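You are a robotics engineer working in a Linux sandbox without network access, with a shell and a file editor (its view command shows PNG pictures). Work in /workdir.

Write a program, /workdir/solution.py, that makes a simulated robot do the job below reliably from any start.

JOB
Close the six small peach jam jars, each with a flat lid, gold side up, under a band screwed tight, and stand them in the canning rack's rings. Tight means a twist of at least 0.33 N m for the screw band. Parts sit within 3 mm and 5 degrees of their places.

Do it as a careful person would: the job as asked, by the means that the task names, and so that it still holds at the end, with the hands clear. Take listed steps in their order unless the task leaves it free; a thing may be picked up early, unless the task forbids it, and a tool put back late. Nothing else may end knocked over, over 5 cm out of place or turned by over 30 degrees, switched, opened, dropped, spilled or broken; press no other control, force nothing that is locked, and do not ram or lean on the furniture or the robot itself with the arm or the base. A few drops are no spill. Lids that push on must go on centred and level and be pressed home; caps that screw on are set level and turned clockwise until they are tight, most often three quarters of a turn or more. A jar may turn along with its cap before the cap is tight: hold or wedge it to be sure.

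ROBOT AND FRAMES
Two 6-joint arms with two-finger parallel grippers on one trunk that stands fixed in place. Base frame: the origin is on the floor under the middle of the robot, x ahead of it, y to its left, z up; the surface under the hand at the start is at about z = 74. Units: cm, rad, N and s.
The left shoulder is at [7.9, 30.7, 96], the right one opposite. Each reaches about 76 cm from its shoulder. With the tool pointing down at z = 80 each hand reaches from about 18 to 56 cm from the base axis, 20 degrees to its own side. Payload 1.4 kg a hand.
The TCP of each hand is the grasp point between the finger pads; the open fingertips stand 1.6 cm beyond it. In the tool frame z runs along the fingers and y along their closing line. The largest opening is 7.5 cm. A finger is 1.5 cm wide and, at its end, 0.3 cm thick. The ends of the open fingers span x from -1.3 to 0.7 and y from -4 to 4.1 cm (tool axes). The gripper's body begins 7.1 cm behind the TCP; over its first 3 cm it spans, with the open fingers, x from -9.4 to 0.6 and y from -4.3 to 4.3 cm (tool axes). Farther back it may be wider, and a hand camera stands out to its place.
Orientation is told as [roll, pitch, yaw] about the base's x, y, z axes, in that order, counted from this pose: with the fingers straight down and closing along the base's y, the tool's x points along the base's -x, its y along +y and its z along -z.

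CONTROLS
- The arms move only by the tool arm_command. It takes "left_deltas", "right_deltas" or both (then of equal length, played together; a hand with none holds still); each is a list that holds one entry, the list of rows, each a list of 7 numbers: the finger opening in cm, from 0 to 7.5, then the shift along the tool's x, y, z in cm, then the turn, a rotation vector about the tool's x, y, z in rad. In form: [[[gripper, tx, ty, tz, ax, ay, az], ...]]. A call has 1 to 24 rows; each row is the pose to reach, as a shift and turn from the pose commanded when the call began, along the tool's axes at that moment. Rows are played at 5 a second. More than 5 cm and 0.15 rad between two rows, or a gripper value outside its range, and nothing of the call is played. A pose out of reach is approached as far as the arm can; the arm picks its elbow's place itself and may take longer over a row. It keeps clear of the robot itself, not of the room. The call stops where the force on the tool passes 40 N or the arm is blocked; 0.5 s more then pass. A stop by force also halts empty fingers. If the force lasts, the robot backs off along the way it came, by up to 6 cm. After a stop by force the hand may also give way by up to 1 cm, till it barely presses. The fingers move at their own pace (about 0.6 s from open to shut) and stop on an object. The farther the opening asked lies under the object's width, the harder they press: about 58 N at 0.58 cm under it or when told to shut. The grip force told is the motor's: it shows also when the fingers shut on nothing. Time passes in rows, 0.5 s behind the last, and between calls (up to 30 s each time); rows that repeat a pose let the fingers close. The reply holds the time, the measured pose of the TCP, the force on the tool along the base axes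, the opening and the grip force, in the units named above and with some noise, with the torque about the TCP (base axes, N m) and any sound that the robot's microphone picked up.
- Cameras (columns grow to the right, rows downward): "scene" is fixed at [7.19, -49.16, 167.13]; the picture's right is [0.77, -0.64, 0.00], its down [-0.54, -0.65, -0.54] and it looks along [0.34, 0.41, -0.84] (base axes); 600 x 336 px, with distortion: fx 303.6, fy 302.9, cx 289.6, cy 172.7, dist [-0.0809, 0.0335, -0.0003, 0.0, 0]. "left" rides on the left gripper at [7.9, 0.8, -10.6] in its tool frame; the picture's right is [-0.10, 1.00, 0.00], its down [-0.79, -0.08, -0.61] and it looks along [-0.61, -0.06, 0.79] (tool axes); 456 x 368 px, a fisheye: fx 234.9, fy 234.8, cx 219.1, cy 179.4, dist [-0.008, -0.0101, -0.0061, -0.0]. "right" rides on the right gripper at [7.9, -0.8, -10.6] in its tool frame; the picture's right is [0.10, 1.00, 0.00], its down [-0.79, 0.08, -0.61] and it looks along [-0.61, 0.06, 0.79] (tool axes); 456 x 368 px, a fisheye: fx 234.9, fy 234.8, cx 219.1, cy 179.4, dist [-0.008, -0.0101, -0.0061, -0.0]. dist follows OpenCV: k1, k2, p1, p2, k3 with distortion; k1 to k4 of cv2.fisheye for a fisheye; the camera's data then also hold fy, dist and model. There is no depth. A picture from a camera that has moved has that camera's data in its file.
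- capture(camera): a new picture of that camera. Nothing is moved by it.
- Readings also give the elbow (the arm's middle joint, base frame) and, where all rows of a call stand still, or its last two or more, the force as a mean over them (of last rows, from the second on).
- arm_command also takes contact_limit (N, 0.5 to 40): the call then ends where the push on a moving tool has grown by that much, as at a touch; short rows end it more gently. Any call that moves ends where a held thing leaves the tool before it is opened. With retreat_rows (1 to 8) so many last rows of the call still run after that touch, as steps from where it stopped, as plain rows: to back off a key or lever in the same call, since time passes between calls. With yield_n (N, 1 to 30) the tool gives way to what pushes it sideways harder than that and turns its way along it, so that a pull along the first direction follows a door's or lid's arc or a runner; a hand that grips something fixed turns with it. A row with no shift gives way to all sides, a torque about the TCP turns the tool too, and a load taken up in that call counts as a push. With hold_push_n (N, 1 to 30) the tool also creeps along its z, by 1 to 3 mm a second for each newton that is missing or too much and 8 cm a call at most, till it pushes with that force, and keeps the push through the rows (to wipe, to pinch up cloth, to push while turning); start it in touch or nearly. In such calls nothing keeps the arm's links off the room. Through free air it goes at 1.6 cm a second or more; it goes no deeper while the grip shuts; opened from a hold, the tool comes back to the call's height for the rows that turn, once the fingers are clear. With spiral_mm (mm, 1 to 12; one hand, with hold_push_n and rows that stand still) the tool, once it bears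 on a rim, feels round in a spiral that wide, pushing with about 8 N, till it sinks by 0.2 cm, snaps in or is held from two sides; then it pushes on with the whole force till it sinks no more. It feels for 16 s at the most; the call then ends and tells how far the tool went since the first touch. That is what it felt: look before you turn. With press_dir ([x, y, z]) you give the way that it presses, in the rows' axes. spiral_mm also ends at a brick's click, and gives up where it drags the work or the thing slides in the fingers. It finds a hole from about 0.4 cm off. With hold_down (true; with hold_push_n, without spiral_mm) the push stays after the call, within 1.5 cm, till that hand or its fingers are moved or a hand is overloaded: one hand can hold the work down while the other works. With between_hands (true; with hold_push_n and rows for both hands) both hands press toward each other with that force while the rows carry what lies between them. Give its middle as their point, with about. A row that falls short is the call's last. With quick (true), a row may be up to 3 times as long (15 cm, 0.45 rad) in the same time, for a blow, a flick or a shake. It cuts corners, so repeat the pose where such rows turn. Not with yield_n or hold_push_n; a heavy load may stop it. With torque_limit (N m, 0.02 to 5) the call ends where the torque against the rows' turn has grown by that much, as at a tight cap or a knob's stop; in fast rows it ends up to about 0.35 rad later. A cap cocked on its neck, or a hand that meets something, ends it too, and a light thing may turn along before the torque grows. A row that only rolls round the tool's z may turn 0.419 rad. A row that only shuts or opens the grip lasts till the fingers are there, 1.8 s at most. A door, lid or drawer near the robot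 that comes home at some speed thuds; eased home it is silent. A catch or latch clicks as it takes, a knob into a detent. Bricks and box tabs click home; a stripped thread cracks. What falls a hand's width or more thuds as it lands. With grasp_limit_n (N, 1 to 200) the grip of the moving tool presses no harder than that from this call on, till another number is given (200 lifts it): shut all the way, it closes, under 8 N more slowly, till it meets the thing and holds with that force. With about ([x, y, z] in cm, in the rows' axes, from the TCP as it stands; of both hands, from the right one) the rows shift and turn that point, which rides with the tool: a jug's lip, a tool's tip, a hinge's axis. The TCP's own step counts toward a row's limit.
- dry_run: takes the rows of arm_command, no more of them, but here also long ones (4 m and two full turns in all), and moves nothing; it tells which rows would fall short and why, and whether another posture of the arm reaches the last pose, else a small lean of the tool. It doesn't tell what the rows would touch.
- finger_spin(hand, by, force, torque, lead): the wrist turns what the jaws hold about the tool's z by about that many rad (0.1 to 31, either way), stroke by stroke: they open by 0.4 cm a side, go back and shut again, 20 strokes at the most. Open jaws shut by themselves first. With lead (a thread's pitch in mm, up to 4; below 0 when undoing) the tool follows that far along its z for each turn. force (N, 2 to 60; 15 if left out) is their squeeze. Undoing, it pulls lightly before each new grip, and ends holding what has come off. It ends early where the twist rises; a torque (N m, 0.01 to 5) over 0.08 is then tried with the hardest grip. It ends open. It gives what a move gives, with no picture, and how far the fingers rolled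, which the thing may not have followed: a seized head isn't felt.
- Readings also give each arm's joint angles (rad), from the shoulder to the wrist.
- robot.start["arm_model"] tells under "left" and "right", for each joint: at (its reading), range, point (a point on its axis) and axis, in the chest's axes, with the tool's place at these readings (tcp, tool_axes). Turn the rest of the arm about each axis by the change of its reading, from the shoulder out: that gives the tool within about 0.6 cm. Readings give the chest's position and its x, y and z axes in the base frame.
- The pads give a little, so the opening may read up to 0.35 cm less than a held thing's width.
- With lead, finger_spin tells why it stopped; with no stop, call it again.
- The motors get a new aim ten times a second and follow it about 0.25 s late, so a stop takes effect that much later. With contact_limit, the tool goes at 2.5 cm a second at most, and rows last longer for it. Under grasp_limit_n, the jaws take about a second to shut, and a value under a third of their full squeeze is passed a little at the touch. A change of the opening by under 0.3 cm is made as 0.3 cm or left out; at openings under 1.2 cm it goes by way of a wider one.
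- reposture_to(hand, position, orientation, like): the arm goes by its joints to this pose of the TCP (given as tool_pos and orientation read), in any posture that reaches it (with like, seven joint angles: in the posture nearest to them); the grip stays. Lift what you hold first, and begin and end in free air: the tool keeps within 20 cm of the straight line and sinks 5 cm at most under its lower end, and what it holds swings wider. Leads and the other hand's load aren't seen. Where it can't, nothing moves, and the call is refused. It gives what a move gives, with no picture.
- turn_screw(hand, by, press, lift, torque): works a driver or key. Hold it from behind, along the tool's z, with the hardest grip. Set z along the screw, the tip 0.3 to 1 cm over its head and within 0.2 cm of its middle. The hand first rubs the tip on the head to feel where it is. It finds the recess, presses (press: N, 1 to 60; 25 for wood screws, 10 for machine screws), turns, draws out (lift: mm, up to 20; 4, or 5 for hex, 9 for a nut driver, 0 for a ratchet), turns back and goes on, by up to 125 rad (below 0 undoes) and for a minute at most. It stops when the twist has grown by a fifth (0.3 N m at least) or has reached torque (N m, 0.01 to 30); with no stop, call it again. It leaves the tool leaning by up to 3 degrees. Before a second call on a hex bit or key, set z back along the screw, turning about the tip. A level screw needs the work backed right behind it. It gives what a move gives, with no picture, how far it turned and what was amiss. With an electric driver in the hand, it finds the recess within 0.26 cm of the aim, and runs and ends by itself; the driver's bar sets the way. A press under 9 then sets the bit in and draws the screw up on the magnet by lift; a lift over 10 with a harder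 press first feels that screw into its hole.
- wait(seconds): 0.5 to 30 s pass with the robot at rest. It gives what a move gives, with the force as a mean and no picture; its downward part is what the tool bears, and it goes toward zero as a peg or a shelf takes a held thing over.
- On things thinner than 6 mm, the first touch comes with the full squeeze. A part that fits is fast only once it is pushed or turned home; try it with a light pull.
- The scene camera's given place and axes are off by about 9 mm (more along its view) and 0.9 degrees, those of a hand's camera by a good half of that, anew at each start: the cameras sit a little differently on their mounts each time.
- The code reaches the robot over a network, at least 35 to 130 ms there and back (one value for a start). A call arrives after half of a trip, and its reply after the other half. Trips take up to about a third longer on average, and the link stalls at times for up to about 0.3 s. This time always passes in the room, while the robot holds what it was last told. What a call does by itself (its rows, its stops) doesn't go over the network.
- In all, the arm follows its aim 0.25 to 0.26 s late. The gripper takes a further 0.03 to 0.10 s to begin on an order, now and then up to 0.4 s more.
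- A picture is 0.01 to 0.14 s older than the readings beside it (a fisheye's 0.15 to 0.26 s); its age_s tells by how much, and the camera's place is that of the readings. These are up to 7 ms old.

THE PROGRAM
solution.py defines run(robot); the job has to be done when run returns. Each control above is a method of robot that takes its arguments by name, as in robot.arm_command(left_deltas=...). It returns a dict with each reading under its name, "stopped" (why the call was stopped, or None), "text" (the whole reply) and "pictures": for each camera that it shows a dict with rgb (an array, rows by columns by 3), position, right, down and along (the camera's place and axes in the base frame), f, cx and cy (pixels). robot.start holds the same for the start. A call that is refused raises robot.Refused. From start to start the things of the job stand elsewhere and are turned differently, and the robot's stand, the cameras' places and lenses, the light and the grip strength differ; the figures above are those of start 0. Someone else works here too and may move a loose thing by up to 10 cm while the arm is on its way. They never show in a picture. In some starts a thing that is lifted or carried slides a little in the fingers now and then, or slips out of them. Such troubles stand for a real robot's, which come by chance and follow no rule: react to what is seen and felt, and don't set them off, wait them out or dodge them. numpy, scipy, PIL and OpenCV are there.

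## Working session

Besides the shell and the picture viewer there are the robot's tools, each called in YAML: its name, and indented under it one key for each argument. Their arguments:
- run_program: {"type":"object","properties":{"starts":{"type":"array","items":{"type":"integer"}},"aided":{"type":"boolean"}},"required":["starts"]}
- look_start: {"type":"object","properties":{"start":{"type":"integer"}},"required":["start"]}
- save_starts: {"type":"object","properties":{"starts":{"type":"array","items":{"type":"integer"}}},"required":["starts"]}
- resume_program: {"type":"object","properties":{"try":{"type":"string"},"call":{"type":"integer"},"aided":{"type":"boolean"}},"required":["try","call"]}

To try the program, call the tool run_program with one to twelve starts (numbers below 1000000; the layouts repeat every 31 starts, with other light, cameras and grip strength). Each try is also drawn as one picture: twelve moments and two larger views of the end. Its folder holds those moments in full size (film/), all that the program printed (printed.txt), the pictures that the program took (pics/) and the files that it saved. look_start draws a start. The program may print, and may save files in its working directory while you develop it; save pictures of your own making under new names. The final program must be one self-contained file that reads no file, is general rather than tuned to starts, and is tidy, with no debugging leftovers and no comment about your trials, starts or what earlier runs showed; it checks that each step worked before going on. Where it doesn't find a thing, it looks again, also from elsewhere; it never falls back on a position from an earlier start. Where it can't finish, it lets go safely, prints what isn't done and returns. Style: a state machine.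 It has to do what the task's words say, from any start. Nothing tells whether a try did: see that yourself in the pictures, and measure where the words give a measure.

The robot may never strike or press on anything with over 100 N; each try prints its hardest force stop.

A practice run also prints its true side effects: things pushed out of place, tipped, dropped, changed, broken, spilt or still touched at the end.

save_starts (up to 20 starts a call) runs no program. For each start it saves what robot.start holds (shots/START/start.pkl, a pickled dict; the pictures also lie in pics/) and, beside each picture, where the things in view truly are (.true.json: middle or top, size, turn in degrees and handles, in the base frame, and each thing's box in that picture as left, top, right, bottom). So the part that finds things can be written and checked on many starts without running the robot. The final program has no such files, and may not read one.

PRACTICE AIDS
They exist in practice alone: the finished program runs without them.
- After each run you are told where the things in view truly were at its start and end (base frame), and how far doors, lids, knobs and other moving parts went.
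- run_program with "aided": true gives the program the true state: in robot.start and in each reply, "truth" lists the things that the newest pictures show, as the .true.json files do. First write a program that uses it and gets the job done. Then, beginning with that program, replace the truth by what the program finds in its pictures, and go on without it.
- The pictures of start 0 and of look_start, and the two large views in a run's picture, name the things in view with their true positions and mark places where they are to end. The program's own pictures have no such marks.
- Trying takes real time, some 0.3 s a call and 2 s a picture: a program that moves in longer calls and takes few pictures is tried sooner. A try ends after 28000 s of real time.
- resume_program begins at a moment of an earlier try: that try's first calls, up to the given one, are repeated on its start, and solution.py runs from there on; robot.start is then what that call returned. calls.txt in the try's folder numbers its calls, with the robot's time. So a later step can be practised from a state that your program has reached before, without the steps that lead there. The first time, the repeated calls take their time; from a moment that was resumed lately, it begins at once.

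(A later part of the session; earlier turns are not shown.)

run_program:
  starts: [0,2,3]
  aided: true

```text
start 0: the program ran to its end; ended at 252 s after 138 calls; force stops 0; side effects: none; picture: runs/021_start0/film.png
truly, at the start (base frame, cm): canning rack middle [51.3, 3.7, 75.6], turned -88.0 degrees; small peach jam jar middle [43.5, 56.7, 78.9], turned 111.0 degrees; flat jam lid middle [42.4, -21.0, 76.0], turned -178.0 degrees; small peach jam jar middle [72.5, 40.2, 78.9], turned -143.0 degrees; flat jam lid middle [42.7, -31.0, 76.0], turned -178.0 degrees; small peach jam jar middle [37.0, 28.5, 78.9], turned 84.0 degrees; flat jam lid middle [43.0, -41.0, 76.0], turned -178.0 degrees; small peach jam jar middle [60.8, 51.6, 78.9], turned 48.0 degrees; flat jam lid middle [52.4, -20.7, 76.0], turned -178.0 degrees; small peach jam jar middle [49.4, 27.3, 78.9], turned 119.0 degrees; flat jam lid middle [52.7, -30.7, 76.0], turned -178.0 degrees; small peach jam jar middle [61.7, 30.3, 78.9], turned -105.0 degrees; flat jam lid middle [53.0, -40.7, 76.0], turned -178.0 degrees; screw band middle [31.4, -6.5, 74.8], turned 176.0 degrees; screw band middle [52.5, 40.7, 74.8], turned 164.0 degrees; screw band middle [31.6, -17.4, 74.8], turned 177.0 degrees
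truly, at the end (base frame, cm): canning rack middle [51.3, 3.7, 75.6], turned -88.0 degrees; small peach jam jar middle [43.5, 56.7, 78.9], turned 111.0 degrees; flat jam lid middle [42.4, -21.0, 76.0], turned -178.0 degrees; small peach jam jar middle [72.5, 40.2, 78.9], turned -143.0 degrees; flat jam lid middle [29.9, 3.2, 83.8], turned -122.0 degrees; small peach jam jar middle [29.9, 3.3, 78.9], turned 38.0 degrees; flat jam lid middle [43.0, -41.0, 76.0], turned -178.0 degrees; small peach jam jar middle [60.8, 51.6, 78.9], turned 48.0 degrees; flat jam lid middle [52.4, -20.7, 76.0], turned -178.0 degrees; small peach jam jar middle [49.4, 27.3, 78.9], turned 119.0 degrees; flat jam lid middle [52.7, -30.7, 76.0], turned -178.0 degrees; small peach jam jar middle [61.7, 30.3, 78.9], turned -105.0 degrees; flat jam lid middle [53.0, -40.7, 76.0], turned -178.0 degrees; screw band middle [31.4, -6.5, 74.8], turned 176.0 degrees; screw band middle [52.5, 40.7, 74.8], turned 164.0 degrees; screw band middle [31.6, -17.4, 74.8], turned 177.0 degrees
eck_ho LID d[-0.14 -0.03  0.01] s0.64/0.99 true-est [ 0.04 -0.08 -0.15] t1
   75 last_loo JAR d[ 0.03 -0.17  0.  ] s0.22/1.00 true-est [0.01 0.32 0.01] t0
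   75 jam [ 0.12 -0.08  0.  ] true-est [-0.09  0.23  0.01] t0
   77 hover_over  [30.14  3.23 84.34] F[1.  0.3 0.9] M[ 0.   -0.04 -0.04] w6.54
   82 locate LID_ON_JAR d[-0.04 -0.03  0.06] s0.96/1.00 true-est [ 0.08  0.17 -0.05] t0
82 PUT_BAND 
   84 locate BAND d[ 0.03 -0.1   0.06] s0.80/1.00 
   90 last_loo BAND d[-0.12 -0.26  0.03] s0.81/0.99 
   97 grasp  [33.54 12.13 74.08] F[-0.1  0.4  1.2] M[-0.04  0.   -0.01] w7.22
   98 lift  [33.48 12.03 75.97] F[ 0.  -0.2 -0.2] M[-0.01 -0.01  0.02] w7.22
   99 check_ho BAND d[-0.01 -0.02  0.03] s0.70/0.88 
put_band: the jar with a lid is not where it was
99 RECOVER 
recover: the right arm finds no free way
111 RECOVER 
recover: a pose is out of the right arm's reach
112 RECOVER 
recover: a pose is out of the right arm's reach
113 RECOVER 
recover: the right arm finds no free way
115 RECOVER 
recover: a pose is out of the right arm's reach
116 RECOVER 
recover: a pose is out of the right arm's reach
117 RECOVER 
recover: a pose is out of the right arm's reach
118 RECOVER 
recover: a pose is out of the right arm's reach
119 RECOVER 
recover: a pose is out of the right arm's reach
120 RECOVER 
recover: a pose is out of the right arm's reach
121 RECOVER 
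recover: a pose is out of the right arm's reach
122 RECOVER 
recover: a pose is out of the right arm's reach
123 RECOVER 
recover: a pose is out of the right arm's reach
124 RECOVER 
recover: a pose is out of the right arm's reach
125 RECOVER 
recover: a pose is out of the right arm's reach
126 RECOVER 
recover: a pose is out of the right arm's reach
127 RECOVER 
recover: a pose is out of the right arm's reach
128 RECOVER 
recover: a pose is out of the right arm's reach
129 RECOVER 
recover: a pose is out of the right arm's reach
130 RECOVER 
recover: a pose is out of the right arm's reach
131 RECOVER 
recover: a pose is out of the right arm's reach
132 RECOVER 
recover: a pose is out of the right arm's reach
133 RECOVER 
recover: a pose is out of the right arm's reach
134 RECOVER 
recover: a pose is out of the right arm's reach
135 RECOVER 
recover: a pose is out of the right arm's reach
136 RECOVER 
recover: a pose is out of the right arm's reach
137 RECOVER 
recover: a pose is out of the right arm's reach
138 GIVE_UP 
Not done: 6 of the jars are not closed tight, 6 do not stand in the rack.
calls 138 setbacks 28

start 2: the program ran to its end; ended at 3262 s after 1500 calls; force stops 0; side effects: none; picture: runs/021_start2/film.png
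truly, at the start (base frame, cm): canning rack middle [44.7, 15.6, 75.6], turned -7.0 degrees; small peach jam jar middle [62.7, 56.6, 78.9], turned -141.0 degrees; flat jam lid middle [48.5, -8.3, 76.0], turned 171.0 degrees; small peach jam jar middle [42.8, 59.6, 78.9], turned 41.0 degrees; flat jam lid middle [46.9, -18.1, 76.0], turned 171.0 degrees; small peach jam jar middle [41.0, 32.4, 78.9], turned -174.0 degrees; flat jam lid middle [45.3, -28.0, 76.0], turned 171.0 degrees; small peach jam jar middle [48.9, 48.2, 78.9], turned 90.0 degrees; flat jam lid middle [58.4, -9.9, 76.0], turned 171.0 degrees; small peach jam jar middle [61.7, 33.9, 78.9], turned -87.0 degrees; flat jam lid middle [56.8, -19.8, 76.0], turned 171.0 degrees; small peach jam jar middle [52.4, 35.7, 78.9], turned 82.0 degrees; flat jam lid middle [55.1, -29.6, 76.0], turned 171.0 degrees; screw band middle [33.2, -6.1, 74.8], turned -104.0 degrees; screw band middle [30.2, 32.2, 74.8], turned -79.0 degrees; screw band middle [31.2, -26.3, 74.8], turned -179.0 degrees
truly, at the end (base frame, cm): canning rack middle [44.7, 15.6, 75.6], turned -7.0 degrees; small peach jam jar middle [62.7, 56.6, 78.9], turned -141.0 degrees; small peach jam jar middle [42.8, 59.6, 78.9], turned 41.0 degrees; small peach jam jar middle [31.3, -15.9, 78.9], turned 120.0 degrees; flat jam lid middle [31.3, -15.9, 83.8], turned -162.0 degrees; small peach jam jar middle [48.9, 48.2, 78.9], turned 90.0 degrees; flat jam lid middle [58.4, -9.9, 76.0], turned 171.0 degrees; small peach jam jar middle [61.7, 33.9, 78.9], turned -87.0 degrees; flat jam lid middle [56.8, -19.8, 76.0], turned 171.0 degrees; flat jam lid middle [55.1, -29.6, 76.0], turned 171.0 degrees; screw band middle [33.1, -6.2, 74.8],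 turned -104.0 degrees; screw band middle [30.2, 32.2, 74.8], turned -79.0 degrees; screw band middle [30.1, -25.7, 74.8], turned 173.0 degrees; screw band middle [35.0, 42.3, 74.8], turned -169.0 degrees; screw band middle [69.0, -34.3, 74.8], turned 26.0 degrees; screw band middle [31.6, 53.2, 74.8], turned -163.0 degrees
89 lift  [ 29.73 -25.65  76.38] F[-0.1 -0.3 -0.5] M[-0.01 -0.02 -0.02] w7.11
   1290 check_ho BAND d[ 0.04 -0.01  0.02] s0.74/0.91 true-est [ 0.31 -0.01 -0.11] t0
   1293 locate LID_ON_JAR d[-0.08  0.05  0.17] s1.00/1.00 true-est [ 0.35 -0.15 -0.17] t0
   1293 check_ho BAND d[0.01 0.   0.01] s0.83/0.90 true-est [ 0.29 -0.15 -0.1 ] t0
   1295 last_loo LID_ON_JAR d[ 0.59 -0.2   0.  ] s0.38/1.00 true-est [-0.24  0.05 -0.17] t0
   1295 jam None
put_band: the jar with a lid has moved
1295 RECOVER 
1308 SURVEY 
   {'open jar': 4, 'jar with a lid': 2, 'lid': 4, 'band': 6} ledge 15.5
   decide took 27
1341 PUT_BAND 
   1343 locate BAND d[0.06 0.02 0.05] s0.70/1.00 true-est [ 0.32 -0.07 -0.05] t0
   1347 last_loo BAND d[0.07 0.   0.02] s0.85/1.00 true-est [ 0.25 -0.07 -0.07] t0
put_band: the right hand has met something
1352 RECOVER 
1355 SURVEY 
   {'open jar': 4, 'jar with a lid': 2, 'lid': 4, 'band': 6} ledge 15.5
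   decide took 30
1388 PUT_BAND 
   1390 locate BAND d[ 0.07 -0.01  0.05] s0.74/1.00 true-est [ 0.36 -0.05 -0.05] t0
   1392 last_loo BAND d[0.04 0.08 0.01] s0.86/1.00 true-est [ 0.31 -0.12 -0.06] t0
put_band: the right hand has met something
1395 RECOVER 
1398 SURVEY 
   {'open jar': 4, 'jar with a lid': 2, 'lid': 4, 'band': 6} ledge 15.5
   decide took 29
1431 PUT_BAND 
   1433 locate BAND d[0.07 0.07 0.1 ] s0.74/1.00 true-est [ 0.35 -0.12 -0.1 ] t0
   1435 last_loo BAND d[ 0.02  0.02 -0.01] s0.84/1.00 true-est [ 0.33 -0.14 -0.09] t0
put_band: the right hand has met something
1439 RECOVER 
1442 SURVEY 
   {'open jar': 4, 'jar with a lid': 2, 'lid': 4, 'band': 6} ledge 15.5
   decide took 32
1475 PUT_BAND 
   1477 locate BAND d[0.09 0.06 0.07] s0.78/1.00 true-est [ 0.34 -0.09 -0.07] t0
   1479 last_loo BAND d[ 0.02  0.05 -0.  ] s0.84/1.00 true-est [ 0.32 -0.14 -0.06] t0
   1482 grasp  [ 29.78 -25.54  74.06] F[-0.3 -0.4  0.2] M[ 0.03 -0.01 -0.02] w7.18
   1483 lift  [ 29.55 -25.53  76.3 ] F[-0.7 -0.1  0. ] M[ 0.03 -0.03  0.  ] w7.18
   1484 check_ho BAND d[ 0.09 -0.06  0.01] s0.85/0.92 true-est [ 0.24 -0.09 -0.11] t0
   1487 locate LID_ON_JAR d[-0.06  0.06  0.17] s1.00/1.00 true-est [ 0.33 -0.15 -0.17] t0
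   1487 check_ho BAND d[0.01 0.02 0.01] s0.86/0.91 true-est [ 0.24 -0.22 -0.19] t0
   1489 last_loo LID_ON_JAR d[0.56 0.   0.  ] s0.42/1.00 true-est [-0.24 -0.15 -0.18] t0
   1489 jam None
put_band: the jar with a lid has moved
1489 RECOVER 
1500 GIVE_UP 
Not done: 6 of the jars are not closed tight, 6 do not stand in the rack.
calls 1500 setbacks 25

start 3: the program ran to its end; ended at 5597 s after 3217 calls; force stops 0; side effects: none; picture: runs/021_start3/film.png
truly, at the start (base frame, cm): canning rack middle [48.8, 8.7, 75.6], turned -90.0 degrees; small peach jam jar middle [52.1, 61.5, 78.9], turned -67.0 degrees; flat jam lid middle [50.9, -15.1, 76.0], turned 172.0 degrees; small peach jam jar middle [52.2, 45.7, 78.9], turned 146.0 degrees; flat jam lid middle [49.4, -25.0, 76.0], turned 172.0 degrees; small peach jam jar middle [52.0, 32.9, 78.9], turned 162.0 degrees; flat jam lid middle [48.0, -34.9, 76.0], turned 172.0 degrees; small peach jam jar middle [71.7, 49.2, 78.9], turned 66.0 degrees; flat jam lid middle [60.8, -16.5, 76.0], turned 172.0 degrees; small peach jam jar middle [63.1, 33.1, 78.9], turned 85.0 degrees; flat jam lid middle [59.3, -26.4, 76.0], turned 172.0 degrees; small peach jam jar middle [63.6, 20.6, 78.9], turned -172.0 degrees; flat jam lid middle [57.9, -36.3, 76.0], turned 172.0 degrees; screw band middle [31.5, 6.3, 74.8], turned 122.0 degrees; screw band middle [33.2, 25.6, 74.8], turned -111.0 degrees; screw band middle [31.7, -18.9, 74.8], turned 166.0 degrees
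truly, at the end (base frame, cm): canning rack middle [48.9, 8.8, 75.6], turned -90.0 degrees; small peach jam jar middle [36.8, -3.0, 77.4], turned 176.0 degrees; flat jam lid middle [30.4, 5.5, 83.8], turned -151.0 degrees; small peach jam jar middle [53.5, 8.8, 79.4], turned -6.0 degrees; flat jam lid middle [53.6, -1.0, 84.3], turned 101.0 degrees; small peach jam jar middle [53.6, -1.0, 79.4], turned 7.0 degrees; flat jam lid middle [30.5, -5.4, 83.8], turned -127.0 degrees; small peach jam jar middle [33.1, -19.1, 78.9], turned -26.0 degrees; flat jam lid middle [53.6, 8.8, 84.3], turned 110.0 degrees; small peach jam jar middle [30.4, 5.5, 78.9], turned 37.0 degrees; small peach jam jar middle [30.6, -5.4, 78.9], turned 154.0 degrees; flat jam lid middle [33.1, -19.1, 83.8], turned 163.0 degrees; screw band middle [53.6, -1.0, 83.9], turned 109.0 degrees; screw band middle [33.1, -19.1, 83.7], turned 132.0 degrees; screw band middle [35.2, 1.3, 77.7], turned -46.0 degrees; screw band middle [31.8, -34.8, 74.8], turned 96.0 degrees
  0.   -0.05] w7.19
   2841 lift  [ 30.2  -34.77  76.18] F[ 0.6 -0.4  0. ] M[ 0.01 -0.02  0.01] w7.19
   2842 check_ho BAND d[0.04 0.02 0.03] s0.67/0.91 
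   2845 locate LID_ON_JAR d[-0.01 -0.21  0.09] s0.80/1.00 true-est [ 0.15  0.02 -0.09] t0
   2845 check_ho BAND d[ 0.25 -0.37  0.  ] s0.20/0.94 true-est [ 10.78  -4.7  -16.63] t86
   2845 check_ho BAND d[ 0.35 -0.45  0.05] s0.33/0.94 tilt 0.058 true-est [ 10.69  -4.62 -16.67] t86
put_band: the band does not sit well in the fingers
2845 RECOVER 
2858 SURVEY 
   {'jar with a lid': 2, 'closed jar': 3, 'band': 2} ledge 16.1
2956 PUT_BAND 
   2958 locate BAND d[0.12 0.02 0.08] s0.65/1.00 
   2961 last_loo BAND d[-0.07 -0.21  0.06] s0.70/1.00 
   2966 grasp  [ 30.5  -35.01  74.11] F[-0.3  0.3  0.4] M[0.01 0.   0.03] w7.19
   2967 lift  [ 30.32 -34.93  76.3 ] F[ 0.9 -0.5 -1.7] M[-0.01 -0.01  0.01] w7.19
   2968 check_ho BAND d[0.01 0.01 0.01] s0.48/0.92 
   2968 check_ho BAND d[0.   0.02 0.11] s0.82/0.91 tilt 0.013 
   2971 locate LID_ON_JAR d[ 0.05 -0.18  0.05] s0.70/1.00 true-est [ 0.07  0.03 -0.05] t0
   2971 check_ho BAND d[ 0.01 -0.01  0.  ] s0.68/0.91 
   2973 last_loo LID_ON_JAR d[ 0.63 -0.02  0.  ] s0.43/1.00 true-est [-0.56  0.04 -0.05] t0
   2973 jam None
put_band: the jar with a lid has moved
2973 RECOVER 
2985 SURVEY 
   {'jar with a lid': 2, 'closed jar': 3, 'band': 2} ledge 16.1
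3083 PUT_BAND 
   3085 locate BAND d[ 0.08 -0.03  0.09] s0.62/1.00 
   3090 last_loo BAND d[-0.03 -0.11  0.07] s0.75/1.00 
   3092 grasp  [ 30.89 -35.1   74.12] F[1.6 0.  2.4] M[-0.08  0.07  0.  ] w7.19
   3093 lift  [ 30.47 -34.99  76.23] F[ 0.2 -0.4 -1.2] M[-0.01 -0.02  0.  ] w7.19
   3094 check_ho BAND d[ 0.06 -0.01  0.02] s0.66/0.92 
   3097 locate LID_ON_JAR d[ 0.01 -0.2   0.12] s0.84/1.00 true-est [ 0.12  0.02 -0.12] t0
   3097 check_ho BAND d[ 0.01 -0.03  0.01] s0.72/0.92 true-est [ 10.75  -4.96 -16.68] t86
   3099 last_loo LID_ON_JAR d[ 0.71 -0.02 -0.  ] s0.44/1.00 true-est [-0.59  0.05 -0.12] t0
   3099 jam None
put_band: the jar with a lid has moved
3099 RECOVER 
3109 SURVEY 
   {'jar with a lid': 2, 'closed jar': 3, 'band': 2} ledge 16.1
3207 REGRIP_BAND 
   3210 locate BAND_ON_JAR d[-0.14 -0.01  0.08] s0.77/1.00 true-est [ 0.22 -0.15 -0.08] t0
   3213 last_loo BAND_ON_JAR d[ 0.48 -0.32 -0.  ] s0.43/1.00 true-est [-0.26  0.17 -0.08] t0
   3213 jam None
regrip_band: the closed jar has moved
3213 RECOVER 
3217 GIVE_UP 
Not done: 4 of the jars are not closed tight, 4 do not stand in the rack.
calls 3217 setbacks 25
```

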